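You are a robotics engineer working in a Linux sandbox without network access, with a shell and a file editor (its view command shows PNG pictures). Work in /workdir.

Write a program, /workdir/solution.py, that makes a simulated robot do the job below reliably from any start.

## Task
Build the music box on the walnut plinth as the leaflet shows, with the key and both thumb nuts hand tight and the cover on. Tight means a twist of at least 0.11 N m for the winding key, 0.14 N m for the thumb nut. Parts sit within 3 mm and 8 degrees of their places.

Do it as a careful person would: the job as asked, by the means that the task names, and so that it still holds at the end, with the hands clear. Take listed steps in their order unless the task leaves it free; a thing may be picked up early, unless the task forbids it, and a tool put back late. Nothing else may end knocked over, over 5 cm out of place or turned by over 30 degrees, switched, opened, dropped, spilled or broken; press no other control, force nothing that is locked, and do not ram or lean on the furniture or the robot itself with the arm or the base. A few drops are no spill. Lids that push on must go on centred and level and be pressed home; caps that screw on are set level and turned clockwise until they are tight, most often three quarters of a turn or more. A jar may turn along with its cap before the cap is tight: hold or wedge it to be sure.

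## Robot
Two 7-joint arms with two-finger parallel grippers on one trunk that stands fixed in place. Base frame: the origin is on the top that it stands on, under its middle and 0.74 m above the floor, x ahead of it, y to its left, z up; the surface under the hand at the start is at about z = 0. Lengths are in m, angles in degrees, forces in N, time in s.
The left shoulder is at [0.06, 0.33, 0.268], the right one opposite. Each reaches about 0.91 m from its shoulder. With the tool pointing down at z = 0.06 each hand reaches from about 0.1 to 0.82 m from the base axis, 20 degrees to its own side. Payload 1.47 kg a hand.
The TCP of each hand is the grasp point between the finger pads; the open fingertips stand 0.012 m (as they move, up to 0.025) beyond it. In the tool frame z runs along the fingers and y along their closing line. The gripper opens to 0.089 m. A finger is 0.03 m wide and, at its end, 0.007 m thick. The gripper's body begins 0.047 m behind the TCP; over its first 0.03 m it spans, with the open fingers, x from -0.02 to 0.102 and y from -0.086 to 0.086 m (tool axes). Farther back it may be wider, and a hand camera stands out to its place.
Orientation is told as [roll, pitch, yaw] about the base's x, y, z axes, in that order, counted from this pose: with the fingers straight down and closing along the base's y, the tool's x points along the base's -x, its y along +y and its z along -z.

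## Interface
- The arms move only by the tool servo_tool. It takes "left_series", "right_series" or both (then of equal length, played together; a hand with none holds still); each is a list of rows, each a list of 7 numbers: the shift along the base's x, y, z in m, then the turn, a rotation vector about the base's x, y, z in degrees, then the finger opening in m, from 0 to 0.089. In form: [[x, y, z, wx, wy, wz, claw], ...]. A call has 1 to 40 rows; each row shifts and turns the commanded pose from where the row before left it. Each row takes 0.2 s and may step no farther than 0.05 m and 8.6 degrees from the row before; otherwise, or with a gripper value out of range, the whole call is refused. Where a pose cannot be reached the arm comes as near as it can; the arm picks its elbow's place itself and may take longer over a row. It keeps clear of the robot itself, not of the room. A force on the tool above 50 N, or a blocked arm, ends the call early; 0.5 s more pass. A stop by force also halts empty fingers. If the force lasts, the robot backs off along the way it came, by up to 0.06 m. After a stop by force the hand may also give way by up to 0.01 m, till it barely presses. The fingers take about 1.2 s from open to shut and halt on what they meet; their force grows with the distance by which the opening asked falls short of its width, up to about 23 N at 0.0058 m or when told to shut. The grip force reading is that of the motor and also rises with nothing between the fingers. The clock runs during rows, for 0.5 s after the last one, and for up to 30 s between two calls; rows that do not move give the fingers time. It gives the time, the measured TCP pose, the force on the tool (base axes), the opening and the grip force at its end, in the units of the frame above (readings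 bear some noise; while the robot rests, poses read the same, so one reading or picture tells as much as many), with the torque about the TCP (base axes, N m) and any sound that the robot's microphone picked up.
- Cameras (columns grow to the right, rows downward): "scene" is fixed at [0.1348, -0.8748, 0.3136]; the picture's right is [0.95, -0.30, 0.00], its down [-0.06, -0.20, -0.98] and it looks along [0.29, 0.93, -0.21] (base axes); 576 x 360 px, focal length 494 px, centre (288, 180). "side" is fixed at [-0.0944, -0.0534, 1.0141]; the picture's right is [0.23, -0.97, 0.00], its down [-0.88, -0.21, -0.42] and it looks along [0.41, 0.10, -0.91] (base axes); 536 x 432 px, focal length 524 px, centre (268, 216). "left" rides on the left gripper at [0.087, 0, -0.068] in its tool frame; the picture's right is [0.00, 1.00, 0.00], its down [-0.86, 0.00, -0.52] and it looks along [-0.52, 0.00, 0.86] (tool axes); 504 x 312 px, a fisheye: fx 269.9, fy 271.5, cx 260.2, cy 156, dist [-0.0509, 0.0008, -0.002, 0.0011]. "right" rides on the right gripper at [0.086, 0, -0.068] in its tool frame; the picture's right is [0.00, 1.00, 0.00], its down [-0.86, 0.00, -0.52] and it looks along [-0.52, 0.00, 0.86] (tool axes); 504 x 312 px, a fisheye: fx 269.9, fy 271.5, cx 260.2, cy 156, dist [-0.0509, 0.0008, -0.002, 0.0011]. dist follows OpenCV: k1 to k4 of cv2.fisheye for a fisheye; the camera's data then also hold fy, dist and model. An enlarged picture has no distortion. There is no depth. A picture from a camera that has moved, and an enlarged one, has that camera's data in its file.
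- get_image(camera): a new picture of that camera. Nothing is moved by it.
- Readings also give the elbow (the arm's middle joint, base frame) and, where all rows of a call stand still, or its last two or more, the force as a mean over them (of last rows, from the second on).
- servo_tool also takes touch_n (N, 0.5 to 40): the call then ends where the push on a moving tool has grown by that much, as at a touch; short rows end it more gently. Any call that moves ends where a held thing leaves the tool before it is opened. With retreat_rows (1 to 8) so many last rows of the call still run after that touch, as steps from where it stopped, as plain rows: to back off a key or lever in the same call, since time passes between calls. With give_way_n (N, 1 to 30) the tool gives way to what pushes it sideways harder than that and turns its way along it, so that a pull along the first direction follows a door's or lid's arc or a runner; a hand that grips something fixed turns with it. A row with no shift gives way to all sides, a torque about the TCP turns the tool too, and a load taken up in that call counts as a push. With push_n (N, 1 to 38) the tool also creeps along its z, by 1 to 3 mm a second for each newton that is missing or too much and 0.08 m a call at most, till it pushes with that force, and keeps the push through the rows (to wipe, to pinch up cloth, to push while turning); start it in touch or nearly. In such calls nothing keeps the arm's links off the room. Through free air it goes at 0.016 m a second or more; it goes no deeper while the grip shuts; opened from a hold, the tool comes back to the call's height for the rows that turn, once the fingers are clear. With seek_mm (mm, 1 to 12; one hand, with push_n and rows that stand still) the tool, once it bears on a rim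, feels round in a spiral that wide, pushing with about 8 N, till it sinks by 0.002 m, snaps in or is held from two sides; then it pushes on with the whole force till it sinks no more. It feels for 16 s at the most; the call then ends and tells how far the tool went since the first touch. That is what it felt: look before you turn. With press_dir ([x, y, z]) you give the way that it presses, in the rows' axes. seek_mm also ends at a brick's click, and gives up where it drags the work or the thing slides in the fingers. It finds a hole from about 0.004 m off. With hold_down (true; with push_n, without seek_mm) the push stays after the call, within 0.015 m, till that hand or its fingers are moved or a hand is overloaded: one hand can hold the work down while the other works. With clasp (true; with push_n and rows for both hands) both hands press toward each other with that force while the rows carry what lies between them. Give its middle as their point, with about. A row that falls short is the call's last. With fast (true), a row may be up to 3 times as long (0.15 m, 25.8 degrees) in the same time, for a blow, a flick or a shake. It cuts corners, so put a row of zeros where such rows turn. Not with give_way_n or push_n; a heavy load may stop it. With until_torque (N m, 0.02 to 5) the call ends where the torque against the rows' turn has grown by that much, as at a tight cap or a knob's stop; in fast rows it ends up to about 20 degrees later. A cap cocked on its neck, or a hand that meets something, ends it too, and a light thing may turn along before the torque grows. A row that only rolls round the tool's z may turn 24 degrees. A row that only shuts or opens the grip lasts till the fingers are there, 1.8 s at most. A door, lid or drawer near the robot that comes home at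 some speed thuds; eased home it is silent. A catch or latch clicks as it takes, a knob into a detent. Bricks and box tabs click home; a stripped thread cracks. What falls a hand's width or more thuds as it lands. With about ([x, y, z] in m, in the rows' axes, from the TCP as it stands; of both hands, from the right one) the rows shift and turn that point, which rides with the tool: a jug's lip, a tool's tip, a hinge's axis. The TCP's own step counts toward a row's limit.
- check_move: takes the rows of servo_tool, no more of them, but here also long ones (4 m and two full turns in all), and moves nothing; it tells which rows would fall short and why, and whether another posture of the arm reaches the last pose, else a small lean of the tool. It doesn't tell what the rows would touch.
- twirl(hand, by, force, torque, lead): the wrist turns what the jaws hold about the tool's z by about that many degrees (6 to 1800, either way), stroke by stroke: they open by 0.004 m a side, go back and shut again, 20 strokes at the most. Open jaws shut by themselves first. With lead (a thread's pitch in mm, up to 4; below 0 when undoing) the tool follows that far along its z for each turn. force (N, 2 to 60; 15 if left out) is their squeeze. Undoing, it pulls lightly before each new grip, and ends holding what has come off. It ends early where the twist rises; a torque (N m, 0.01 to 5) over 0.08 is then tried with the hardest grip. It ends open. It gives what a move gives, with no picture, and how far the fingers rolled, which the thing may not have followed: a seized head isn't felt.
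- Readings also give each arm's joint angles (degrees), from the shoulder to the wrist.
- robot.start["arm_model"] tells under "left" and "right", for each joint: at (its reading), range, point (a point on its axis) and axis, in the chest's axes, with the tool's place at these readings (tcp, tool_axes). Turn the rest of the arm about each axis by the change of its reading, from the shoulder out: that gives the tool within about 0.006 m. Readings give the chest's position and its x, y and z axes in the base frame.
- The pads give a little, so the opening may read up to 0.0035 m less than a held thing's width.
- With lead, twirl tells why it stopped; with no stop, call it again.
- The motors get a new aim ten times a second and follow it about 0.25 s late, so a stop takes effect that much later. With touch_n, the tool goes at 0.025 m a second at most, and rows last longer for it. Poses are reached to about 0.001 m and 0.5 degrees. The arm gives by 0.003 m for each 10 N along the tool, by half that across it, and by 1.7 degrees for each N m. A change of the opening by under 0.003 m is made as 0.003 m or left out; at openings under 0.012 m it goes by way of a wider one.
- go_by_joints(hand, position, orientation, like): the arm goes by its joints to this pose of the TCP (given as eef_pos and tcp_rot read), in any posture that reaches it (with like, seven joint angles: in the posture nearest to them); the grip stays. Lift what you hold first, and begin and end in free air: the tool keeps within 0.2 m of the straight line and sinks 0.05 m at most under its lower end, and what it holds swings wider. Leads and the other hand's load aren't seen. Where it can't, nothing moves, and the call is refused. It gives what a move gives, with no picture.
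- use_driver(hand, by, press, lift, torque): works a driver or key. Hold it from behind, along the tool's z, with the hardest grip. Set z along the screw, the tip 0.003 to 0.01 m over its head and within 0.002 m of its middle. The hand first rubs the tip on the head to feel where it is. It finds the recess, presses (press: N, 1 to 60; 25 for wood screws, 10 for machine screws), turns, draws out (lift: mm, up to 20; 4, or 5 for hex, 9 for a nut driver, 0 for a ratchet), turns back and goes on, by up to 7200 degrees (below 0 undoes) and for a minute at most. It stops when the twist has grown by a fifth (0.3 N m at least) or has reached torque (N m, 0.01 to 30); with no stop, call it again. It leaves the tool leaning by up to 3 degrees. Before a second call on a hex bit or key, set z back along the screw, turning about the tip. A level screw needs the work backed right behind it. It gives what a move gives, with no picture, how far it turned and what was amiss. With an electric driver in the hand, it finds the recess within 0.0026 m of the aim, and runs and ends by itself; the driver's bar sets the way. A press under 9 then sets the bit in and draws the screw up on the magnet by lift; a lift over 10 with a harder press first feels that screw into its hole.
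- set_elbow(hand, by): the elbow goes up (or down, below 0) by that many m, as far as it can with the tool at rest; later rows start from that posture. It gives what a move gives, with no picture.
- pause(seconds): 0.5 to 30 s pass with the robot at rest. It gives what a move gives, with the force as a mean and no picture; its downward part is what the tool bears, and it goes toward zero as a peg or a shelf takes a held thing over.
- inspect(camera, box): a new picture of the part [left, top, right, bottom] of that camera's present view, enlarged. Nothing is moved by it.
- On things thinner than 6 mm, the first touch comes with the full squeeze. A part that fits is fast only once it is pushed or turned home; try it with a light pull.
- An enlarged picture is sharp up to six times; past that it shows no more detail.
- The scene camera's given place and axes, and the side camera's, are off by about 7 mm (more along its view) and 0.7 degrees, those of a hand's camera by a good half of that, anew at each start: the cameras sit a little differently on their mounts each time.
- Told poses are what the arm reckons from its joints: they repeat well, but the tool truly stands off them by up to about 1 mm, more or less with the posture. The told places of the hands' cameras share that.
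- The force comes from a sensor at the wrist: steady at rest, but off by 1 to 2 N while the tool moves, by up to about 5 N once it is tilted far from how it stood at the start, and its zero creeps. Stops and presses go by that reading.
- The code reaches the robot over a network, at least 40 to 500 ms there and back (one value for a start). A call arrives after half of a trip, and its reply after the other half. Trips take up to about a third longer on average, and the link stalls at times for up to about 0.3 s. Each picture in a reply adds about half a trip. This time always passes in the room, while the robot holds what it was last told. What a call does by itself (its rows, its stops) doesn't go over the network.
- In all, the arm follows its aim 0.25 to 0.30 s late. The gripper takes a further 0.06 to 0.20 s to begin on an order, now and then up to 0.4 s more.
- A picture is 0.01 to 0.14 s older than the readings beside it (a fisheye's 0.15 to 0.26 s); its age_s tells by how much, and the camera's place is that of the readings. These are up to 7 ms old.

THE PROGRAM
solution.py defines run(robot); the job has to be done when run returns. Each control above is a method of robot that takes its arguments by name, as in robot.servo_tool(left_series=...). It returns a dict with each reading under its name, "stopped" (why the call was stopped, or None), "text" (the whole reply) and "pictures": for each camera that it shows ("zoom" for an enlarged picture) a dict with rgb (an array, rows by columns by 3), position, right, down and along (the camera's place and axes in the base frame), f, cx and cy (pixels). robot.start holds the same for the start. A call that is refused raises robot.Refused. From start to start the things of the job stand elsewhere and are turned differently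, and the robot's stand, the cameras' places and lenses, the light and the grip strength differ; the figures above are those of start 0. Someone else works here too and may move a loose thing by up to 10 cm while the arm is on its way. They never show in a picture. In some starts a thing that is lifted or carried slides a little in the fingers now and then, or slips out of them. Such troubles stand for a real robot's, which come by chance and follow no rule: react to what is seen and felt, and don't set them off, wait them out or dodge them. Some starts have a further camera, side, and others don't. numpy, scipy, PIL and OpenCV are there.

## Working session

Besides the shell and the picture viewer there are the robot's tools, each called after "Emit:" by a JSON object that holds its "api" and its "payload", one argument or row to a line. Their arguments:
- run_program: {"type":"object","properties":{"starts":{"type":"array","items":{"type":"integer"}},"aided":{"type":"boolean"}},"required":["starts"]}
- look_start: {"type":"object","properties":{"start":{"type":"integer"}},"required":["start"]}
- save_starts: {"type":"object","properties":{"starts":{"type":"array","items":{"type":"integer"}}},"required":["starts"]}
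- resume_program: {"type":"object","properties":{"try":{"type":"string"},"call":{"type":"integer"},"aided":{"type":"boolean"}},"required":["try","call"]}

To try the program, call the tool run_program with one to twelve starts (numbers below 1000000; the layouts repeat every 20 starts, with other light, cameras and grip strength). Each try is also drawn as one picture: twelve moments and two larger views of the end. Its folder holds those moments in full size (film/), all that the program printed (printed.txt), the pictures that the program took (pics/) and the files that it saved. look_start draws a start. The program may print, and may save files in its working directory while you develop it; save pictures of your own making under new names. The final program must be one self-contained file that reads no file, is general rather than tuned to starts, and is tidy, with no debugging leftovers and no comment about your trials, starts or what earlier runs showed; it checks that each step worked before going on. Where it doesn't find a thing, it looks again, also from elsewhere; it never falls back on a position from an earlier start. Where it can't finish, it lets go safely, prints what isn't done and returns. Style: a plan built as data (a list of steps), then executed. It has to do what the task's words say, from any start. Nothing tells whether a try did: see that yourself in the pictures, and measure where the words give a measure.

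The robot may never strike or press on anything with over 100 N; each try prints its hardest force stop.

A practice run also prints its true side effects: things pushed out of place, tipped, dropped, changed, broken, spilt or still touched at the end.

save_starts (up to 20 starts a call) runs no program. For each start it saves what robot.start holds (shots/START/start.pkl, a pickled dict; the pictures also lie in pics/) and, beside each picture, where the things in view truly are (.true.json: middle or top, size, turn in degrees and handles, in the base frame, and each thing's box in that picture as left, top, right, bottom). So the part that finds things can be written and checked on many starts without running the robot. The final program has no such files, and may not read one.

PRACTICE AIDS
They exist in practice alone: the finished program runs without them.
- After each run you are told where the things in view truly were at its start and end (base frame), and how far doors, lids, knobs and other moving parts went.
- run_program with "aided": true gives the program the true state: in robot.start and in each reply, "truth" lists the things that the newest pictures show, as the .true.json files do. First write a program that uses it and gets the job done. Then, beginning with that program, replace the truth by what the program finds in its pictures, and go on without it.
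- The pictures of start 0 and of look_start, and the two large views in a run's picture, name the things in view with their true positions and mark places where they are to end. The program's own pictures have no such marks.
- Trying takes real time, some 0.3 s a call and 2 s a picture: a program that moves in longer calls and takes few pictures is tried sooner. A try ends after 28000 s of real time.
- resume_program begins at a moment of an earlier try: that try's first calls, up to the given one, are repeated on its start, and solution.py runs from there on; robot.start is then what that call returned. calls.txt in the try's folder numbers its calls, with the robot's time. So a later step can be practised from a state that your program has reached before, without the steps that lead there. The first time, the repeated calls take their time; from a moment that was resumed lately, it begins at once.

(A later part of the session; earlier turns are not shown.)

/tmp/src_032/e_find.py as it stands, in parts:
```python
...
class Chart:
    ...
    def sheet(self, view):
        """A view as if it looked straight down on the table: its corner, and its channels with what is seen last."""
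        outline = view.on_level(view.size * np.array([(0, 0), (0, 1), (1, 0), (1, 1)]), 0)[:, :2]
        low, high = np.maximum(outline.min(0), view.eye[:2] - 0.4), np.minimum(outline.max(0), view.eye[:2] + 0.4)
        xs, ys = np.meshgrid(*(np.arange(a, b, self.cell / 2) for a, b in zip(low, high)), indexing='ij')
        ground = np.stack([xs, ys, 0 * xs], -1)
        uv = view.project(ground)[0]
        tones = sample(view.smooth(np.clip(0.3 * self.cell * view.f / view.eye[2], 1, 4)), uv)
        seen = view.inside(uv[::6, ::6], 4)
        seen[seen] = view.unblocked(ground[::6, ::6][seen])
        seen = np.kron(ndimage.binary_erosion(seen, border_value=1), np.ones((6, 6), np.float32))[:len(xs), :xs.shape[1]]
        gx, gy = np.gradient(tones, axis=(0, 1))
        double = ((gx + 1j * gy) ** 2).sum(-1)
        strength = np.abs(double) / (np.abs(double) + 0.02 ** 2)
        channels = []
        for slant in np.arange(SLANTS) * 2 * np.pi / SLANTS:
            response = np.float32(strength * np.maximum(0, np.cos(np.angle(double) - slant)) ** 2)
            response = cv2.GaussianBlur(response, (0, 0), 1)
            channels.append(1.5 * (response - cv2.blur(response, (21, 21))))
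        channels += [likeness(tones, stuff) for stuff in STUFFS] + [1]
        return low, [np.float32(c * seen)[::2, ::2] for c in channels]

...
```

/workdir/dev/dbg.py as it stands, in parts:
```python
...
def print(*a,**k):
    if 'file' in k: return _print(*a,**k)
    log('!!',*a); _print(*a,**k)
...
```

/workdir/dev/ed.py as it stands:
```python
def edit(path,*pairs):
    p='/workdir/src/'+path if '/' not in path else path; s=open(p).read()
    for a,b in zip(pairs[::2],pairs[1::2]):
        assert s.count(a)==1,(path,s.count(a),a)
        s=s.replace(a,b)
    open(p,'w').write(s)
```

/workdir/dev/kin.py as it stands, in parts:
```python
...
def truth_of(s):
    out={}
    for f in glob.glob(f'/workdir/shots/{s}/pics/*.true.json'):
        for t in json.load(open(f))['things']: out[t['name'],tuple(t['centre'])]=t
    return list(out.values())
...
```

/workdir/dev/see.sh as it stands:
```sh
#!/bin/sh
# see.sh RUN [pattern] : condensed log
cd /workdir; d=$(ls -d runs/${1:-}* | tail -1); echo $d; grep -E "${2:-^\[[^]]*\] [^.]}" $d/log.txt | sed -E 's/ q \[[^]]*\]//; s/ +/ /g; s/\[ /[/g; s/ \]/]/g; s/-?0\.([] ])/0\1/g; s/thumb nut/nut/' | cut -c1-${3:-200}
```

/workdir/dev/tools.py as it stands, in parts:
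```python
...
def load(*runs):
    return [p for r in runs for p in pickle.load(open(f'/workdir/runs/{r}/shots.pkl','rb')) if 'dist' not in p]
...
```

```bash
cd /workdir; for r in 032_start200 032_start203 032_start211; do echo $r; awk '/== tightening the winding/{f=1} /== mounting the cylinder/{f=0} f' runs/$r/log.txt | grep -E "\] \. (servo|go_by)" | sed -E 's/ F \[.*\] Tz/ Tz/' | cut -c1-210 | tail -n 22 | head -n 16; done
```

```text
032_start200
[ 298  548 1020] . servo l 1 [0. 0. 1. 0. 0. 0.]  -> [340.3  36.2  83.9] [0.2, -0.1, 60.0] Tz 0.01 w 44.8 q [ 26   2  20 141  -1  37 -73] room 70 
[ 299  550 1021] . servo l 9 [  0.   0.   0.   0.   0. 180.]  -> [340.4  36.4  83.7] [-0.1, 0.2, -120.0] Tz 0.02 w 44.8 q [ 30   2  16 141  -1  37 107] room 70 
[ 300  552 1023] . servo l 1 [0. 0. 0. 0. 0. 0.]  -> [340.4  36.4  83.6] [-0.1, 0.2, -120.1] Tz 0.03 w 4.7 q [ 30   2  16 141  -1  37 107] room 70 
[ 301  555 1029] . servo l 13 [   0.    0.    0.    0.    0. -190.] {'push_n': 3, 'until_torque': 0.12} -> [340.9  36.7  82.9] [-0.1, 0.2, 49.5] Tz 0.03 w 4.7 q [ 24   2  22 141  -1  36 -83] room 70 
[ 302  557 1030] . servo l 1 [0. 0. 0. 0. 0. 0.]  -> [340.8  36.7  81.7] [-0.1, 0.2, 49.5] Tz 0.02 w 44.8 q [ 24   2  22 141  -1  36 -83] room 70 
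[ 303  557 1031] . servo l 1 [0. 0. 1. 0. 0. 0.]  -> [340.5  36.4  82.8] [-0.1, 0.2, 49.5] Tz 0.02 w 44.8 q [ 24   2  22 141  -1  36 -83] room 70 
[ 304  560 1032] . servo l 9 [  0.   0.   0.   0.   0. 180.]  -> [340.4  36.4  82.7] [-0.2, 0.1, -129.9] Tz 0.03 w 44.8 q [ 29   2  18 141  -1  37  98] room 70 
[ 305  562 1034] . servo l 1 [0. 0. 0. 0. 0. 0.]  -> [340.2  36.3  82.5] [-0.1, 0.1, -130.0] Tz 0.04 w 5.1 q [ 29   2  18 141  -1  37  97] room 70 
[ 306  565 1040] . servo l 13 [   0.    0.    0.    0.    0. -190.] {'push_n': 3, 'until_torque': 0.12} -> [340.3  36.5  82.2] [0.1, 0.1, 39.6] Tz 0.04 w 5.1 q [ 22   3  24 141  -2  36 -93] room 70 
[ 307  566 1041] . servo l 1 [0. 0. 0. 0. 0. 0.]  -> [340.6  36.6  81.1] [0.1, 0.1, 39.6] Tz 0.02 w 44.8 q [ 22   3  24 141  -2  36 -93] room 70 
[ 308  567 1041] . servo l 1 [0. 0. 1. 0. 0. 0.]  -> [340.6  36.5  82.2] [0.1, 0.1, 39.6] Tz 0.01 w 44.8 q [ 22   3  24 141  -2  36 -93] room 70 
[ 309  569 1043] . servo l 9 [  0.   0.   0.   0.   0. 180.]  -> [340.8  36.5  81.9] [0.0, 0.1, -140.1] Tz 0.02 w 44.8 q [ 28   2  19 141  -2  36  87] room 70 
[ 310  571 1044] . servo l 1 [0. 0. 0. 0. 0. 0.]  -> [340.7  36.5  81.8] [0.0, 0.1, -140.1] Tz 0.01 w 5.1 q [ 28   2  19 141  -2  36  87] room 70 
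[ 311  574 1050] . servo l 13 [   0.     0.     0.     0.     0.  -187.3] {'push_n': 3, 'until_torque': 0.12} -> [340.7  36.   81.3] [0.1, 0.0, 76.1] Tz -0.16 w 4.7 q [ 23   3  24 141  -2  36 -56] room 70 stopp
[ 312  575 1051] . servo l 1 [ 0.  0.  0.  0.  0. -6.]  -> [342.   36.1  81.1] [0.0, 0.0, 70.9] Tz 0.26 w 5.1 q [ 22   3  24 141  -2  36 -61] room 70 
[ 314  577 1055] . servo l 1 [ 0.  0.  0.  0.  0. -6.]  -> [342.   35.8  81.2] [-0.2, -0.1, 65.1] Tz 0.28 w 5.1 q [ 22   3  24 141  -2  36 -67] room 70 
032_start203
[ 300  618 1003] . servo r 13 [   0.     0.     0.     0.     0.  -180.2] {'push_n': 3, 'until_torque': 0.12} -> [216.1 -66.7  82.6] [-0.2, -0.2, 138.9] Tz -0.02 w 5.3 q [ 29 -19  33 161  18  37  88] room 70  h
[ 301  619 1005] . servo r 1 [0. 0. 0. 0. 0. 0.]  -> [216.1 -66.7  82.6] [-0.2, -0.2, 139.0] Tz -0.02 w 44.9 q [ 29 -19  33 161  18  36  87] room 70  hardest press of base, trunk or arm so far: 38 N stops so fa
[ 302  622 1007] . servo r 9 [  0.   0.   0.   0.   0. 180.]  -> [216.  -66.5  81.7] [-0.1, -0.2, -41.1] Tz -0.01 w 44.9 q [ 55 -16   4 161   2  35 -81] room 70  hardest press of base, trunk or arm so far: 38 N
[ 303  624 1010] . servo r 1 [0. 0. 0. 0. 0. 0.]  -> [216.1 -66.3  82.4] [0.0, -0.2, -41.3] Tz -0.03 w 5.3 q [ 55 -16   4 161   2  35 -81] room 70  hardest press of base, trunk or arm so far: 38 N stops so far:
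[ 304  628 1018] . servo r 13 [   0.     0.     0.     0.     0.  -180.6] {'push_n': 3, 'until_torque': 0.12} -> [215.8 -67.9  81.8] [0.3, -0.1, 138.2] Tz 0.01 w 5.3 q [ 27 -19  35 160  18  37  88] room 70  har
[ 305  630 1021] . servo r 1 [0. 0. 0. 0. 0. 0.]  -> [215.8 -67.9  81.8] [0.3, -0.1, 138.0] Tz -0.01 w 44.9 q [ 27 -19  35 160  18  37  88] room 70  hardest press of base, trunk or arm so far: 38 N stops so far
[ 306  632 1022] . servo r 9 [  0.   0.   0.   0.   0. 180.]  -> [215.9 -67.   81.2] [0.0, -0.3, -41.7] Tz -0.01 w 44.9 q [ 54 -16   6 161   2  35 -80] room 70  hardest press of base, trunk or arm so far: 38 N 
[ 307  634 1024] . servo r 1 [0. 0. 0. 0. 0. 0.]  -> [216.1 -66.6  81.9] [0.1, -0.3, -41.8] Tz 0.0 w 5.0 q [ 54 -16   6 161   2  35 -80] room 70  hardest press of base, trunk or arm so far: 38 N stops so far: 1
[ 308  638 1030] . servo r 13 [   0.     0.     0.     0.     0.  -180.4] {'push_n': 3, 'until_torque': 0.12} -> [216.3 -66.1  81.4] [-0.1, -0.3, 137.4] Tz 0.03 w 5.0 q [ 26 -19  36 160  20  37  88] room 70  ha
[ 309  640 1032] . servo r 1 [0. 0. 0. 0. 0. 0.]  -> [216.1 -66.6  80.2] [-0.1, -0.3, 137.9] Tz 0.0 w 44.9 q [ 26 -19  36 160  20  36  87] room 70  hardest press of base, trunk or arm so far: 38 N stops so far:
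[ 310  640 1033] . servo r 1 [ 0.   0.   1.  -0.3 -0.2 -0.5]  -> [216.  -66.6  81.4] [0.1, 0.1, 137.4] Tz -0.01 w 44.9 q [ 26 -19  37 160  19  37  88] room 70  hardest press of base, trunk or arm so far: 38 N s
[ 311  643 1034] . servo r 9 [  0.   0.   0.   0.   0. 180.]  -> [215.6 -67.2  81.3] [0.1, 0.2, -42.5] Tz 0.0 w 44.9 q [ 53 -16   6 161   3  35 -81] room 70  hardest press of base, trunk or arm so far: 38 N sto
[ 312  645 1036] . servo r 1 [0. 0. 0. 0. 0. 0.]  -> [215.6 -67.   81.3] [0.2, 0.2, -42.7] Tz -0.03 w 5.0 q [ 53 -16   6 161   3  35 -80] room 70  hardest press of base, trunk or arm so far: 38 N stops so far: 
[ 313  647 1039] . servo r 13 [   0.     0.     0.     0.     0.  -180.4] {'push_n': 3, 'until_torque': 0.12} -> [215.8 -66.8  81.1] [0.3, 0.1, -109.5] Tz -0.16 w 5.3 q [ 43 -17  18 161   8  35 -17] room 70 sto
[ 314  648 1041] . servo r 1 [ 0.  0.  0.  0.  0. -6.]  -> [216.6 -66.9  81. ] [0.4, 0.2, -114.8] Tz 0.21 w 5.3 q [ 42 -17  19 161   9  35 -12] room 70  hardest press of base, trunk or arm so far: 38 N stops so
[ 316  650 1044] . servo r 1 [ 0.  0.  0.  0.  0. -6.]  -> [216.8 -66.9  81. ] [0.5, 0.2, -120.7] Tz 0.28 w 5.3 q [ 41 -17  20 161   9  35  -6] room 70  hardest press of base, trunk or arm so far: 38 N stops so
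032_start211
[ 297  579  979] . servo l 1 [0. 0. 0. 0. 0. 0.]  -> [257.1 -66.9  81.3] [0.2, 0.0, 15.9] Tz 0.0 w 44.7 q [ 39   9  25 133  -6  38 -96] room 70 
[ 298  580  980] . servo l 1 [0. 0. 1. 0. 0. 0.]  -> [256.8 -67.   82.6] [0.2, 0.0, 15.9] Tz 0.0 w 44.7 q [ 39   9  25 133  -6  39 -96] room 70 
[ 299  582  981] . servo l 9 [  0.   0.   0.   0.   0. 180.]  -> [256.4 -67.2  82.4] [0.1, -0.1, -163.9] Tz 0.0 w 44.7 q [ 53   8  11 134  -2  38  82] room 70 
[ 300  584  983] . servo l 1 [0. 0. 0. 0. 0. 0.]  -> [256.9 -66.9  82.3] [0.0, -0.1, -164.1] Tz -0.01 w 4.7 q [ 53   8  11 134  -2  38  81] room 70 
[ 301  588  990] . servo l 13 [   0.     0.     0.     0.     0.  -181.2] {'push_n': 3, 'until_torque': 0.12} -> [257.1 -66.5  81.7] [0.1, -0.1, 14.2] Tz 0.02 w 4.7 q [ 34  10  30 133  -8  38 -96] room 70 
[ 302  589  991] . servo l 1 [0. 0. 0. 0. 0. 0.]  -> [257.2 -66.9  81. ] [0.1, -0.1, 14.7] Tz 0.0 w 44.7 q [ 34  10  30 133  -8  38 -96] room 70 
[ 303  590  992] . servo l 1 [ 0.   0.   1.  -0.1  0.1 -0.5]  -> [257.2 -66.8  81.4] [0.1, -0.1, 14.3] Tz 0.0 w 44.7 q [ 34  10  30 133  -8  38 -96] room 70 
[ 304  593  993] . servo l 9 [  0.   0.   0.   0.   0. 180.]  -> [256.7 -66.6  81. ] [-0.2, -0.1, -165.7] Tz 0.0 w 44.7 q [ 50   9  14 133  -3  38  80] room 70 
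[ 305  594  995] . servo l 1 [0. 0. 0. 0. 0. 0.]  -> [256.8 -67.   81.6] [-0.2, 0.0, -165.8] Tz 0.0 w 4.7 q [ 50   9  14 133  -3  38  80] room 70 
[ 306  598 1003] . servo l 13 [   0.     0.     0.     0.     0.  -180.3] {'push_n': 3, 'until_torque': 0.12} -> [257.4 -66.7  81.2] [-0.1, 0.0, 13.5] Tz 0.02 w 4.7 q [ 30  10  33 134  -9  38 -96] room 70 
[ 307  599 1004] . servo l 1 [0. 0. 0. 0. 0. 0.]  -> [256.9 -66.8  80. ] [-0.1, 0.0, 13.5] Tz 0.01 w 44.7 q [ 30  10  33 134  -9  38 -96] room 70 
[ 308  600 1005] . servo l 1 [0. 0. 1. 0. 0. 0.]  -> [256.9 -67.1  81.3] [-0.1, 0.0, 13.5] Tz 0.0 w 44.7 q [ 30  10  33 134  -9  38 -96] room 70 
[ 309  603 1006] . servo l 9 [  0.   0.   0.   0.   0. 180.]  -> [256.5 -67.3  81.2] [0.0, 0.1, -165.9] Tz 0.0 w 44.7 q [ 48   9  16 134  -4  38  81] room 70 
[ 310  604 1008] . servo l 1 [0. 0. 0. 0. 0. 0.]  -> [256.7 -67.2  81.6] [-0.1, 0.1, -166.0] Tz 0.02 w 4.7 q [ 48   9  16 133  -4  38  81] room 70 
[ 311  608 1015] . servo l 13 [   0.     0.     0.     0.     0.  -180.7] {'push_n': 3, 'until_torque': 0.12} -> [256.4 -66.3  81. ] [0.1, 0.1, 29.8] Tz -0.14 w 5.2 q [ 30  10  34 134  -9  38 -80] room 70 stopp
[ 312  608 1017] . servo l 1 [ 0.  0.  0.  0.  0. -6.]  -> [258.9 -66.7  81.1] [0.0, 0.1, 24.9] Tz 0.23 w 5.2 q [ 29  10  34 133  -9  38 -85] room 70 
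```

Emit:
{"api": "run_program", "payload": {
  "starts": [307,319,316,303,309,312,313,300,311,302],
  "aided": true
}}

```text
start 307: the simulator could not run this start; take another

start 319: the simulator could not run this start; take another

start 316: the simulator could not run this start; take another

start 303: the simulator could not run this start; take another

start 309: the simulator could not run this start; take another

start 312: the program did not end by itself; ended at 53 s after 37 calls; force stops 0; side effects: none; picture: runs/038_start312/film.png
truly, at the start (base frame, m): walnut plinth middle [0.32, 0.016, 0.03], turned -92.0 degrees; bedplate middle [0.38, 0.251, 0.032], turned -126.0 degrees; spring barrel middle [0.153, 0.242, 0.008], turned -114.0 degrees; pinned cylinder middle [0.391, -0.132, 0.019], turned 29.0 degrees; fan governor middle [0.257, 0.335, 0.025], turned 89.0 degrees; steel comb middle [0.325, -0.272, 0.021], turned -90.0 degrees; clear cover middle [0.427, -0.3, 0.045], turned -97.0 degrees; winding key middle [0.243, 0.219, 0.013], turned -69.0 degrees; thumb nut middle [0.237, -0.204, 0.017], turned 101.0 degrees; thumb nut middle [0.261, -0.254, 0.017], turned -90.0 degrees; movement board middle [0.325, 0.27, 0.009], turned -90.0 degrees; music box leaflet middle [0.593, 0.112, 0.133], turned -91.0 degrees; cover board middle [0.346, -0.214, 0.016], turned -90.0 degrees
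truly, at the end (base frame, m): walnut plinth middle [0.32, 0.016, 0.03], turned -92.0 degrees; bedplate middle [0.38, 0.251, 0.032], turned -126.0 degrees; spring barrel middle [0.153, 0.242, 0.008], turned -114.0 degrees; pinned cylinder middle [0.391, -0.132, 0.019], turned 29.0 degrees; fan governor middle [0.257, 0.335, 0.025], turned 89.0 degrees; steel comb middle [0.325, -0.272, 0.021], turned -90.0 degrees; clear cover middle [0.427, -0.3, 0.045], turned -97.0 degrees; winding key middle [0.243, 0.219, 0.013], turned -69.0 degrees; thumb nut middle [0.237, -0.204, 0.017], turned 101.0 degrees; thumb nut middle [0.261, -0.254, 0.017], turned -90.0 degrees; music box leaflet middle [0.593, 0.112, 0.133], turned -91.0 degrees; movement board middle [0.325, 0.27, 0.009], turned -90.0 degrees; cover board middle [0.346, -0.214, 0.016], turned -90.0 degrees

start 313: the program did not end by itself; ended at 53 s after 37 calls; force stops 0; side effects: none; picture: runs/038_start313/film.png
truly, at the start (base frame, m): walnut plinth middle [0.316, 0.073, 0.03], turned -95.0 degrees; bedplate middle [0.403, 0.36, 0.028], turned 34.0 degrees; spring barrel middle [0.244, 0.388, 0.016], turned 52.0 degrees; pinned cylinder middle [0.359, -0.086, 0.019], turned -61.0 degrees; fan governor middle [0.189, 0.338, 0.017], turned 103.0 degrees; steel comb middle [0.335, -0.242, 0.021], turned -89.0 degrees; clear cover middle [0.476, -0.24, 0.046], turned -24.0 degrees; winding key middle [0.345, 0.262, 0.013], turned -47.0 degrees; thumb nut middle [0.254, -0.176, 0.017], turned -22.0 degrees; thumb nut middle [0.27, -0.226, 0.017], turned -89.0 degrees; movement board middle [0.331, 0.329, 0.009], turned -83.0 degrees; cover board middle [0.354, -0.184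, 0.016], turned -89.0 degrees; music box leaflet middle [0.613, 0.093, 0.133], turned -91.0 degrees
truly, at the end (base frame, m): walnut plinth middle [0.316, 0.073, 0.03], turned -95.0 degrees; bedplate middle [0.403, 0.36, 0.028], turned 34.0 degrees; spring barrel middle [0.244, 0.388, 0.016], turned 52.0 degrees; pinned cylinder middle [0.359, -0.086, 0.019], turned -61.0 degrees; fan governor middle [0.189, 0.338, 0.017], turned 103.0 degrees; steel comb middle [0.335, -0.242, 0.021], turned -89.0 degrees; clear cover middle [0.476, -0.24, 0.046], turned -24.0 degrees; winding key middle [0.345, 0.262, 0.013], turned -47.0 degrees; thumb nut middle [0.254, -0.176, 0.017], turned -22.0 degrees; thumb nut middle [0.27, -0.226, 0.017], turned -89.0 degrees; music box leaflet middle [0.613, 0.093, 0.133], turned -91.0 degrees; movement board middle [0.331, 0.329, 0.009], turned -83.0 degrees; cover board middle [0.354, -0.184, 0.016], turned -89.0 degrees

start 300: the simulator could not run this start; take another

start 311: the simulator could not run this start; take another

start 302: the simulator could not run this start; take another
```

```bash
cd /workdir; cat /tmp/mem.txt; ls runs | tail -n 14; for d in runs/038_*; do echo $d $(ls $d | wc -l); tail -n 2 $d/printed.txt 2>/dev/null | cut -c1-300; tail -n 1 $d/log.txt 2>/dev/null | cut -c1-160; done; dmesg 2>/dev/null | tail -n 15 | cut -c1-220; free -m; ps aux --sort=-rss | head -n 8 | cut -c1-160
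```

```text
20:33:44 292 0.00 1
20:34:44 1246 0.38 18
20:38:54 3628 27.26 20
20:39:54 3827 22.37 17
20:41:03 3900 20.28 17
20:46:00 317 10.57 1
034_start0
035_start0
036_start216
037_start216
038_start300
038_start302
038_start303
038_start307
038_start309
038_start311
038_start312
038_start313
038_start316
038_start319
runs/038_start300 10
[  36   64   54] . pause
runs/038_start302 10
[  40   56   47] . pause
runs/038_start303 10
[  36   54   52] . pause
runs/038_start307 10
[  36   61   98] . pause
runs/038_start309 10
[  36   52   46] . pause
runs/038_start311 10
[  36   65   53] . pause
runs/038_start312 13
[  36   53   42] . pause
runs/038_start313 13
[  36   53   41] . pause
runs/038_start316 10
[  36   54   44] . pause
runs/038_start319 10
[  36   58   53] . pause
               total        used        free      shared  buff/cache   available
Mem:            3984         322        3730          13         111        3662
Swap:              0           0           0
USER       PID %CPU %MEM    VSZ   RSS TTY      STAT START   TIME COMMAND
root         1  0.3  0.3  67576 14412 ?        S<Ll 10:39   2:02 /process_api --firecracker-init --addr 0.0.0.0:2024 --max-ws-buffer-size 32768 --block-local-co
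agent    31169  0.0  0.1   7112  4156 ?        R    20:46   0:00 ps aux --sort=-rss
agent      444  0.0  0.0   6280  3496 ?        Ss   10:40   0:01 bash /dev/fd/3
agent    31088  0.0  0.0   6280  3488 ?        S    20:46   0:00 bash /dev/fd/3
agent    31083  0.0  0.0   7696  3396 ?        S    20:46   0:00 sleep 60
agent    31171  0.0  0.0   7696  3300 ?        S    20:46   0:00 cut -c1-160
```

```bash
cd /workdir && python3 - <<'EOF'
import json,glob,numpy as np
R={}
for s in range(20):
    for f in glob.glob(f'shots/{s}/pics/*.true.json'):
        for t in json.load(open(f))['things']: R.setdefault(t['name'],[]).append(t['centre'])
for n,v in R.items(): print(n,np.min(v,0)[:2],np.max(v,0)[:2])
exec(open('/workdir/dev/ed.py').read())
edit('e_find.py',"[np.float32(c * seen)[::2, ::2] for c in channels]","[np.array((c * seen)[::2, ::2], np.float32) for c in channels]")
EOF
OMP_NUM_THREADS=1 python3 dev/m1.py 032_start203 | head -n 11
```

```text
walnut plinth [ 0.201 -0.12 ] [0.327 0.073]
bedplate [0.186 0.045] [0.404 0.36 ]
spring barrel [0.108 0.167] [0.301 0.388]
pinned cylinder [ 0.189 -0.325] [ 0.391 -0.086]
fan governor [0.04  0.086] [0.294 0.359]
steel comb [ 0.229 -0.435] [ 0.335 -0.242]
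clear cover [ 0.362 -0.468] [ 0.476 -0.24 ]
winding key [ 0.177 -0.018] [0.404 0.262]
thumb nut [ 0.18  -0.423] [ 0.392 -0.145]
music box leaflet [ 0.505 -0.146] [0.613 0.112]
movement board [0.225 0.12 ] [0.335 0.329]
cover board [ 0.255 -0.378] [ 0.354 -0.184]
pen pot [0.55 0.38] [0.65 0.58]
tape measure [ 0.55 -0.62] [ 0.65 -0.47]
loaded (97, 124)
bench (103, 124)
[8, 11, 14, 18, 21, 24, 30, 33, 36, 40] (504, 504, 3) views (144, 144)
chart [128 151] (152, 152)
leaflet (165, 165)
chart [527 595] (324, 377)
stock (484, 483) 73.95262908935547
blurred [[1.0, 1.5, 2.0], [1.0, 1.5, 2.0], [1.0, 2.0], [1.0, 1.5, 2.0]] 93
99 4 1 1
309 201 53 53
{'leaflet': (True, [-5.0, -1.1, -0.2]), 'plinth': (True, [0.7, -5.5, -0.4]), 'bedplate': (True, [70.9, 200.3, -6.6]), 'cover': (True, [175.3, -350.4, -15.7]), 'comb': (True, [44.3, -310.5, -21.5]), 'cylinder': (True, [13.4, -173.8, -29.9]), 'spring barrel': (True, [-0.8, -382.2, 6.7]), 'first thumb nut': (True, [6.2, -260.6, -35.1]), 'second thumb nut': (True, [105.4, -173.3, -39.3]), 'winding key': (True, [80.8, 183.2, -12.4]), 'governor': (False, [106.0, 179.0, -30.0]), 'cover board': (True, [4.9, 7.3, -0.9]), 'movement board': (True, [-0.7, -0.3, -0.9])}
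```

Emit:
{"api": "run_program", "payload": {
  "starts": [327,339,336,323,329,333],
  "aided": true
}}

```text
start 327: the program ran to its end; ended at 1922 s after 839 calls; force stops 0; side effects: none; picture: runs/039_start327/film.png
truly, at the start (base frame, m): walnut plinth middle [0.3, -0.07, 0.03], turned -90.0 degrees; bedplate middle [0.345, 0.174, 0.032], turned 100.0 degrees; spring barrel middle [0.222, 0.214, 0.016], turned -52.0 degrees; pinned cylinder middle [0.338, -0.186, 0.011], turned 178.0 degrees; fan governor middle [0.264, 0.289, 0.017], turned -117.0 degrees; steel comb middle [0.324, -0.378, 0.021], turned -90.0 degrees; clear cover middle [0.407, -0.32, 0.047], turned -90.0 degrees; winding key middle [0.331, 0.067, 0.013], turned 67.0 degrees; thumb nut middle [0.247, -0.229, 0.017], turned 90.0 degrees; thumb nut middle [0.26, -0.36, 0.017], turned -90.0 degrees; music box leaflet middle [0.595, 0.0, 0.133], turned -92.0 degrees; movement board middle [0.308, 0.16, 0.009], turned -86.0 degrees; cover board middle [0.345, -0.32, 0.016], turned -90.0 degrees
truly, at the end (base frame, m): walnut plinth middle [0.301, -0.071, 0.03], turned -89.0 degrees; bedplate middle [0.301, -0.072, 0.039], turned -90.0 degrees; spring barrel middle [0.309, -0.018, 0.038], turned -125.0 degrees; pinned cylinder middle [0.313, -0.082, 0.046], turned -90.0 degrees; fan governor middle [0.309, -0.138, 0.047], turned 90.0 degrees; steel comb middle [0.287, -0.082, 0.04], turned -89.0 degrees; clear cover middle [0.301, -0.072, 0.057], turned 91.0 degrees; winding key middle [0.309, -0.018, 0.057], turned -113.0 degrees; thumb nut middle [0.28, -0.108, 0.054], turned -116.0 degrees; thumb nut middle [0.279, -0.058, 0.054], turned 112.0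 degrees
While mounting the bedplate: the bedplate slipped out of the fingers.
While mounting the spring barrel: the spring barrel slipped out of the fingers.
While mounting the spring barrel: the spring barrel slipped out of the fingers.
While mounting the second thumb nut: the second thumb nut is not where it was.
The music box is built.

start 339: the program ran to its end; ended at 1597 s after 737 calls; force stops 0; side effects: none; picture: runs/039_start339/film.png
truly, at the start (base frame, m): walnut plinth middle [0.25, -0.12, 0.03], turned -90.0 degrees; bedplate middle [0.312, 0.128, 0.032], turned -90.0 degrees; spring barrel middle [0.245, 0.227, 0.016], turned 27.0 degrees; pinned cylinder middle [0.327, -0.245, 0.011], turned -174.0 degrees; fan governor middle [0.222, 0.086, 0.025], turned 25.0 degrees; steel comb middle [0.274, -0.428, 0.021], turned -90.0 degrees; clear cover middle [0.386, -0.416, 0.047], turned -179.0 degrees; winding key middle [0.32, 0.019, 0.008], turned 67.0 degrees; thumb nut middle [0.192, -0.253, 0.009], turned 46.0 degrees; thumb nut middle [0.21, -0.41, 0.017], turned -90.0 degrees; music box leaflet middle [0.546, -0.119, 0.133], turned -86.0 degrees; cover board middle [0.295, -0.37, 0.016], turned -90.0 degrees; tape measure middle [0.6, -0.62, 0.033], turned -65.0 degrees; movement board middle [0.264, 0.128, 0.009], turned -90.0 degrees
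truly, at the end (base frame, m): walnut plinth middle [0.25, -0.12, 0.03], turned -90.0 degrees; bedplate middle [0.25, -0.121, 0.039], turned -90.0 degrees; spring barrel middle [0.258, -0.067, 0.038], turned -28.0 degrees; pinned cylinder middle [0.262, -0.131, 0.046], turned -90.0 degrees; fan governor middle [0.258, -0.187, 0.047], turned -90.0 degrees; steel comb middle [0.235, -0.132, 0.04], turned -90.0 degrees; clear cover middle [0.25, -0.119, 0.057], turned -90.0 degrees; winding key middle [0.258, -0.067, 0.057], turned 22.0 degrees; thumb nut middle [0.229, -0.156, 0.054], turned -40.0 degrees; thumb nut middle [0.229, -0.106, 0.054], turned -97.0 degrees
While mounting the winding key: the left arm was stopped: stopped (left hand): the arm was blocked; the commanded pose is now the measured one.
The music box is built.

start 336: the program ran to its end; ended at 1970 s after 892 calls; force stops 0; side effects: none; picture: runs/039_start336/film.png
truly, at the start (base frame, m): walnut plinth middle [0.277, -0.009, 0.03], turned -102.0 degrees; bedplate middle [0.356, 0.252, 0.026], turned -145.0 degrees; spring barrel middle [0.108, 0.213, 0.008], turned 31.0 degrees; pinned cylinder middle [0.301, -0.129, 0.011], turned -161.0 degrees; fan governor middle [0.159, 0.332, 0.007], turned 2.0 degrees; steel comb middle [0.281, -0.347, 0.021], turned -91.0 degrees; clear cover middle [0.425, -0.362, 0.046], turned -31.0 degrees; winding key middle [0.23, 0.147, 0.013], turned -46.0 degrees; thumb nut middle [0.201, -0.145, 0.009], turned 79.0 degrees; thumb nut middle [0.217, -0.327, 0.017], turned -91.0 degrees; music box leaflet middle [0.566, 0.03, 0.133], turned -90.0 degrees; movement board middle [0.285, 0.241, 0.009], turned -86.0 degrees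; cover board middle [0.303, -0.289, 0.016], turned -91.0 degrees; pen pot middle [0.6, 0.48, 0.049], turned -70.0 degrees
truly, at the end (base frame, m): walnut plinth middle [0.266, -0.009, 0.03], turned -97.0 degrees; bedplate middle [0.266, -0.009, 0.039], turned -98.0 degrees; spring barrel middle [0.282, 0.044, 0.038], turned -23.0 degrees; pinned cylinder middle [0.277, -0.02, 0.046], turned -98.0 degrees; fan governor middle [0.265, -0.075, 0.047], turned 82.0 degrees; steel comb middle [0.251, -0.018, 0.04], turned -97.0 degrees; clear cover middle [0.266, -0.009, 0.057], turned -97.0 degrees; winding key middle [0.282, 0.044, 0.057], turned -68.0 degrees; thumb nut middle [0.247, 0.008, 0.054], turned -16.0 degrees; thumb nut middle [0.241, -0.042, 0.054], turned -42.0 degrees
While mounting the governor: the governor has to be taken from another place.
While mounting the governor: the left arm finds no free way.
While mounting the second thumb nut: the second thumb nut slipped out of the fingers.
The music box is built.

start 323: the program ran to its end; ended at 695 s after 276 calls; force stops 0; side effects: none; picture: runs/039_start323/film.png
truly, at the start (base frame, m): walnut plinth middle [0.201, -0.119, 0.03], turned -98.0 degrees; bedplate middle [0.271, 0.087, 0.032], turned 113.0 degrees; spring barrel middle [0.189, 0.234, 0.012], turned -68.0 degrees; pinned cylinder middle [0.224, -0.3, 0.019], turned 107.0 degrees; fan governor middle [0.04, 0.098, 0.017], turned 75.0 degrees; steel comb middle [0.229, -0.432, 0.021], turned -95.0 degrees; clear cover middle [0.375, -0.463, 0.044], turned 17.0 degrees; winding key middle [0.177, 0.054, 0.019], turned -90.0 degrees; thumb nut middle [0.279, -0.318, 0.017], turned -67.0 degrees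; thumb nut middle [0.18, -0.405, 0.017], turned -40.0 degrees; music box leaflet middle [0.505, -0.146, 0.133], turned -90.0 degrees; tape measure middle [0.55, -0.62, 0.033], turned -65.0 degrees; cover board middle [0.255, -0.376, 0.016], turned -95.0 degrees; movement board middle [0.225, 0.12, 0.009], turned -90.0 degrees
truly, at the end (base frame, m): walnut plinth middle [0.201, -0.119, 0.03], turned -98.0 degrees; bedplate middle [0.201, -0.119, 0.039], turned -98.0 degrees; spring barrel middle [0.189, 0.234, 0.012], turned -68.0 degrees; pinned cylinder middle [0.224, -0.3, 0.019], turned 107.0 degrees; fan governor middle [0.04, 0.098, 0.017], turned 75.0 degrees; steel comb middle [0.229, -0.432, 0.021], turned -95.0 degrees; clear cover middle [0.375, -0.463, 0.044], turned 17.0 degrees; winding key middle [0.192, 0.061, 0.015], turned -38.0 degrees; thumb nut middle [0.279, -0.318, 0.017], turned -67.0 degrees; thumb nut middle [0.18, -0.405, 0.017], turned -40.0 degrees
While mounting the bedplate: the bedplate slipped out of the fingers.
While mounting the bedplate: the bedplate slipped out of the fingers.
While mounting the spring barrel: the left arm was stopped: stopped (left hand): the arm was blocked (forearm on something outside); the commanded pose is now the measured one.
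While mounting the spring barrel: the left arm was stopped: stopped (left hand): the arm was blocked (forearm on something outside); the commanded pose is now the measured one.
While mounting the spring barrel: the left arm was stopped: stopped (left hand): the arm was blocked; the commanded pose is now the measured one.
While mounting the spring barrel: the left arm was stopped: stopped (left hand): the arm was blocked; the commanded pose is now the measured one.
While mounting the spring barrel: the left arm was stopped: stopped (left hand): the arm was blocked; the commanded pose is now the measured one.
While mounting the spring barrel: the left arm was stopped: stopped (left hand): the arm was blocked (forearm on something outside); the commanded pose is now the measured one.
While mounting the spring barrel: the left arm was stopped: stopped (left hand): the arm was blocked (forearm on something outside); the commanded pose is now the measured one.
Not done: mounting the spring barrel, mounting the winding key, tightening the winding key, mounting the cylinder, mounting the governor, mounting the comb, mounting the first thumb nut, tightening the first thumb nut, mounting the second thumb nut, tightening the second thumb nut, checking the cylinder, checking the governor, mounting the cover.

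start 329: the program ran to its end; ended at 1547 s after 708 calls; force stops 0; side effects: none; picture: runs/039_start329/film.png
truly, at the start (base frame, m): walnut plinth middle [0.281, -0.051, 0.03], turned -112.0 degrees; bedplate middle [0.327, 0.153, 0.032], turned -77.0 degrees; spring barrel middle [0.174, 0.284, 0.013], turned 67.0 degrees; pinned cylinder middle [0.323, -0.247, 0.019], turned 41.0 degrees; fan governor middle [0.226, 0.177, 0.025], turned -86.0 degrees; steel comb middle [0.274, -0.378, 0.021], turned -90.0 degrees; clear cover middle [0.421, -0.395, 0.043], turned -101.0 degrees; winding key middle [0.189, 0.118, 0.013], turned 15.0 degrees; thumb nut middle [0.219, -0.316, 0.017], turned 14.0 degrees; thumb nut middle [0.21, -0.36, 0.017], turned -90.0 degrees; music box leaflet middle [0.56, -0.07, 0.133], turned -90.0 degrees; cover board middle [0.295, -0.32, 0.016], turned -90.0 degrees; movement board middle [0.274, 0.18, 0.009], turned -86.0 degrees
truly, at the end (base frame, m): walnut plinth middle [0.28, -0.052, 0.03], turned -112.0 degrees; bedplate middle [0.28, -0.051, 0.039], turned -112.0 degrees; spring barrel middle [0.308, -0.004, 0.038], turned -153.0 degrees; pinned cylinder middle [0.288, -0.065, 0.046], turned -112.0 degrees; fan governor middle [0.263, -0.115, 0.047], turned -112.0 degrees; steel comb middle [0.263, -0.057, 0.04], turned -112.0 degrees; clear cover middle [0.28, -0.051, 0.057], turned 68.0 degrees; winding key middle [0.308, -0.004, 0.057], turned -126.0 degrees; thumb nut middle [0.266, -0.031, 0.054], turned 109.0 degrees; thumb nut middle [0.247, -0.077, 0.054], turned 81.0 degrees
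The music box is built.

start 333: the program ran to its end; ended at 1664 s after 777 calls; force stops 0; side effects: none; picture: runs/039_start333/film.png
truly, at the start (base frame, m): walnut plinth middle [0.316, 0.073, 0.03], turned -95.0 degrees; bedplate middle [0.403, 0.36, 0.028], turned 34.0 degrees; spring barrel middle [0.244, 0.388, 0.016], turned 52.0 degrees; pinned cylinder middle [0.359, -0.086, 0.019], turned -61.0 degrees; fan governor middle [0.189, 0.338, 0.017], turned 103.0 degrees; steel comb middle [0.335, -0.242, 0.021], turned -89.0 degrees; clear cover middle [0.476, -0.24, 0.046], turned -24.0 degrees; winding key middle [0.345, 0.262, 0.013], turned -47.0 degrees; thumb nut middle [0.254, -0.176, 0.017], turned -22.0 degrees; thumb nut middle [0.27, -0.226, 0.017], turned -89.0 degrees; cover board middle [0.354, -0.184, 0.016], turned -89.0 degrees; music box leaflet middle [0.613, 0.093, 0.133], turned -91.0 degrees; pen pot middle [0.65, 0.58, 0.049], turned -70.0 degrees; movement board middle [0.331, 0.329, 0.009], turned -83.0 degrees
truly, at the end (base frame, m): walnut plinth middle [0.312, 0.069, 0.03], turned -95.0 degrees; bedplate middle [0.312, 0.069, 0.039], turned -97.0 degrees; spring barrel middle [0.326, 0.122, 0.038], turned 120.0 degrees; pinned cylinder middle [0.323, 0.057, 0.046], turned -96.0 degrees; fan governor middle [0.312, 0.003, 0.047], turned -95.0 degrees; steel comb middle [0.297, 0.06, 0.04], turned -95.0 degrees; clear cover middle [0.312, 0.069, 0.057], turned -95.0 degrees; winding key middle [0.326, 0.122, 0.057], turned -120.0 degrees; thumb nut middle [0.292, 0.085, 0.054], turned -26.0 degrees; thumb nut middle [0.288, 0.035, 0.054], turned 7.0 degrees
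While mounting the governor: the governor has to be taken from another place.
While mounting the second thumb nut: the second thumb nut is not where it was.
The music box is built.
```

```bash
cd /workdir; pkill -f mon.sh; sort -k2 -n /tmp/mem.txt | tail -n 2; sh dev/see.sh 039_start323 '\] (!|==|PLAN|SEAT)' 190; grep -c . runs/039_start323/log.txt; for s in 327 339 336 323 329 333; do echo $s $(grep -oE "hardest press[^N]*N" runs/039_start$s/log.txt | tail -n 1) $(grep -c '!like' runs/039_start$s/log.txt) $(grep -c 'REFUSED' runs/039_start$s/log.txt) $(grep -c 'leant' runs/039_start$s/log.txt); done
```

```text
20:53:51 2835 6.99
20:54:51 2864 7.15
runs/039_start323
[0 0 0] == calibrating the left camera
[2 1 1] == calibrating the right camera
[4 3 3] == finding the plinth and the parts
[37 57 295] == tuning the left camera
[57 122 342] == tuning the right camera
[78 163 375] == measuring the plinth
[84 175 386] == mounting the bedplate
[90 186 399] ! moved winding key 0.52 [177.3 54.6 9.7] [-1.6 2.6 -91.3] ERR [0.6 0 2.] yaw -1 tilt 3/0
[90 186 399] ! moved governor 0.31 [31.4 99. -7.8] [-2.2 -1.9 -103.1] ERR [-7.8 1.4 -7.8] yaw -178 tilt 3/0
[96 199 413] PLAN bedplate [('r', 58, 'tilt 0'), ('r', 58, 'tilt 0')]
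[111 227 438] !like right [56 -33 0 169 0 44 154] got [66 -1 -5 141 1 40 13]
[111 227 438] !! While mounting the bedplate: the bedplate slipped out of the fingers.
[111 227 438] == mounting the bedplate
[119 240 454] ! stale governor ERR [-8.4 2. -8.8] yaw 0 tilt 1/0
[125 258 469] PLAN bedplate [('r', 58, 'tilt 1'), ('r', 58, 'tilt 0')]
[140 285 494] !like right [56 -33 0 169 0 44 154] got [82 -7 -18 150 -3 36 68]
[140 285 494] !! While mounting the bedplate: the bedplate slipped out of the fingers.
[140 285 494] == mounting the bedplate
[148 298 523] ! moved winding key 0.43 [185.5 52.3 19.1] [-113.5 -1.4 -37.3] ERR [-0.1 -0.5 -0.4] yaw 1 tilt 113/114
[148 298 523] ! stale governor ERR [-5.6 2.2 -6.7] yaw 179 tilt 3/0
[154 318 558] PLAN bedplate [('l', 58, 'tilt 9'), ('l', 58, 'tilt 0')]
[174 359 594] !track plinth 0.00 moved [0 0 0] [0 0 0] ERR [-0.1 0 -0.1] yaw 0 tilt 0/0
[211 434 686] SEAT bedplate [-0.3 0.4 0.4] [0 0 -0.4]
[211 434 686] SEAT bedplate [-0.3 0.4 0.4] [0 0 -0.4]
[211 434 686] == mounting the spring barrel
[220 455 710] ! stale governor ERR [-5.6 2.2 -6.7] yaw 179 tilt 3/0
[226 468 775] PLAN spring barrel [('r', 33, 'tilt 9'), ('r', 33, 'tilt 7')]
[227 501 792] !like left [85 9 -80 60 0 120 0] got [31 -20 -6 125 11 86 -8]
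[227 501 792] !! While mounting the spring barrel: the left arm was stopped: stopped (left hand): the arm was blocked (forearm on something outside); the commanded pose is now the measured o
[227 501 792] == mounting the spring barrel
[228 502 793] !like left [5 -33 25 149 15 62 -3] got [31 -21 -6 126 11 84 -7]
[228 502 793] !! While mounting the spring barrel: the left arm was stopped: stopped (left hand): the arm was blocked (forearm on something outside); the commanded pose is now the measured o
[228 502 793] == mounting the spring barrel
[235 514 807] ! stale governor ERR [-5.6 2.2 -6.7] yaw 179 tilt 3/0
[241 530 864] PLAN spring barrel [('r', 33, 'tilt 8'), ('r', 33, 'tilt 7')]
[243 564 885] !like left [85 9 -80 60 0 120 0] got [31 -19 -9 118 9 82 50]
[243 564 885] !! While mounting the spring barrel: the left arm was stopped: stopped (left hand): the arm was blocked; the commanded pose is now the measured one.
[243 564 885] == mounting the spring barrel
[250 576 899] ! stale governor ERR [-5.6 2.2 -6.7] yaw 179 tilt 3/0
[256 590 955] PLAN spring barrel [('r', 33, 'tilt 9'), ('r', 33, 'tilt 7')]
[258 625 976] !like left [85 9 -80 60 0 120 0] got [31 -19 -9 118 9 82 -20]
[258 625 976] !! While mounting the spring barrel: the left arm was stopped: stopped (left hand): the arm was blocked; the commanded pose is now the measured one.
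[258 625 976] == mounting the spring barrel
[265 638 992] ! stale governor ERR [-5.6 2.2 -6.7] yaw 179 tilt 3/0
[271 653 1067] PLAN spring barrel [('r', 33, 'tilt 9'), ('r', 33, 'tilt 7')]
[273 687 1088] !like left [85 9 -80 60 0 120 0] got [32 -19 -10 117 9 82 49]
[273 687 1088] !! While mounting the spring barrel: the left arm was stopped: stopped (left hand): the arm was blocked; the commanded pose is now the measured one.
[273 687 1088] == mounting the spring barrel
[274 689 1090] !like left [5 -33 25 149 15 62 10] got [32 -19 -10 118 9 82 48]
[274 689 1090] !! While mounting the spring barrel: the left arm was stopped: stopped (left hand): the arm was blocked (forearm on something outside); the commanded pose is now the measured 
[274 689 1090] == mounting the spring barrel
[275 692 1092] !like left [5 -33 25 149 15 62 9] got [25 -19 -4 119 11 82 46]
[275 692 1092] !! While mounting the spring barrel: the left arm was stopped: stopped (left hand): the arm was blocked (forearm on something outside); the commanded pose is now the measured 
[276 695 1094] !! Not done: mounting the spring barrel, mounting the winding key, tightening the winding key, mounting the cylinder, mounting the governor, mounting the comb, mounting the fi
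307
327 3 0 0
339 1 0 1
336 1 2 0
323 hardest press of base, trunk or arm so far: 44 N 9 0 9
329 0 0 0
333 0 0 0
```

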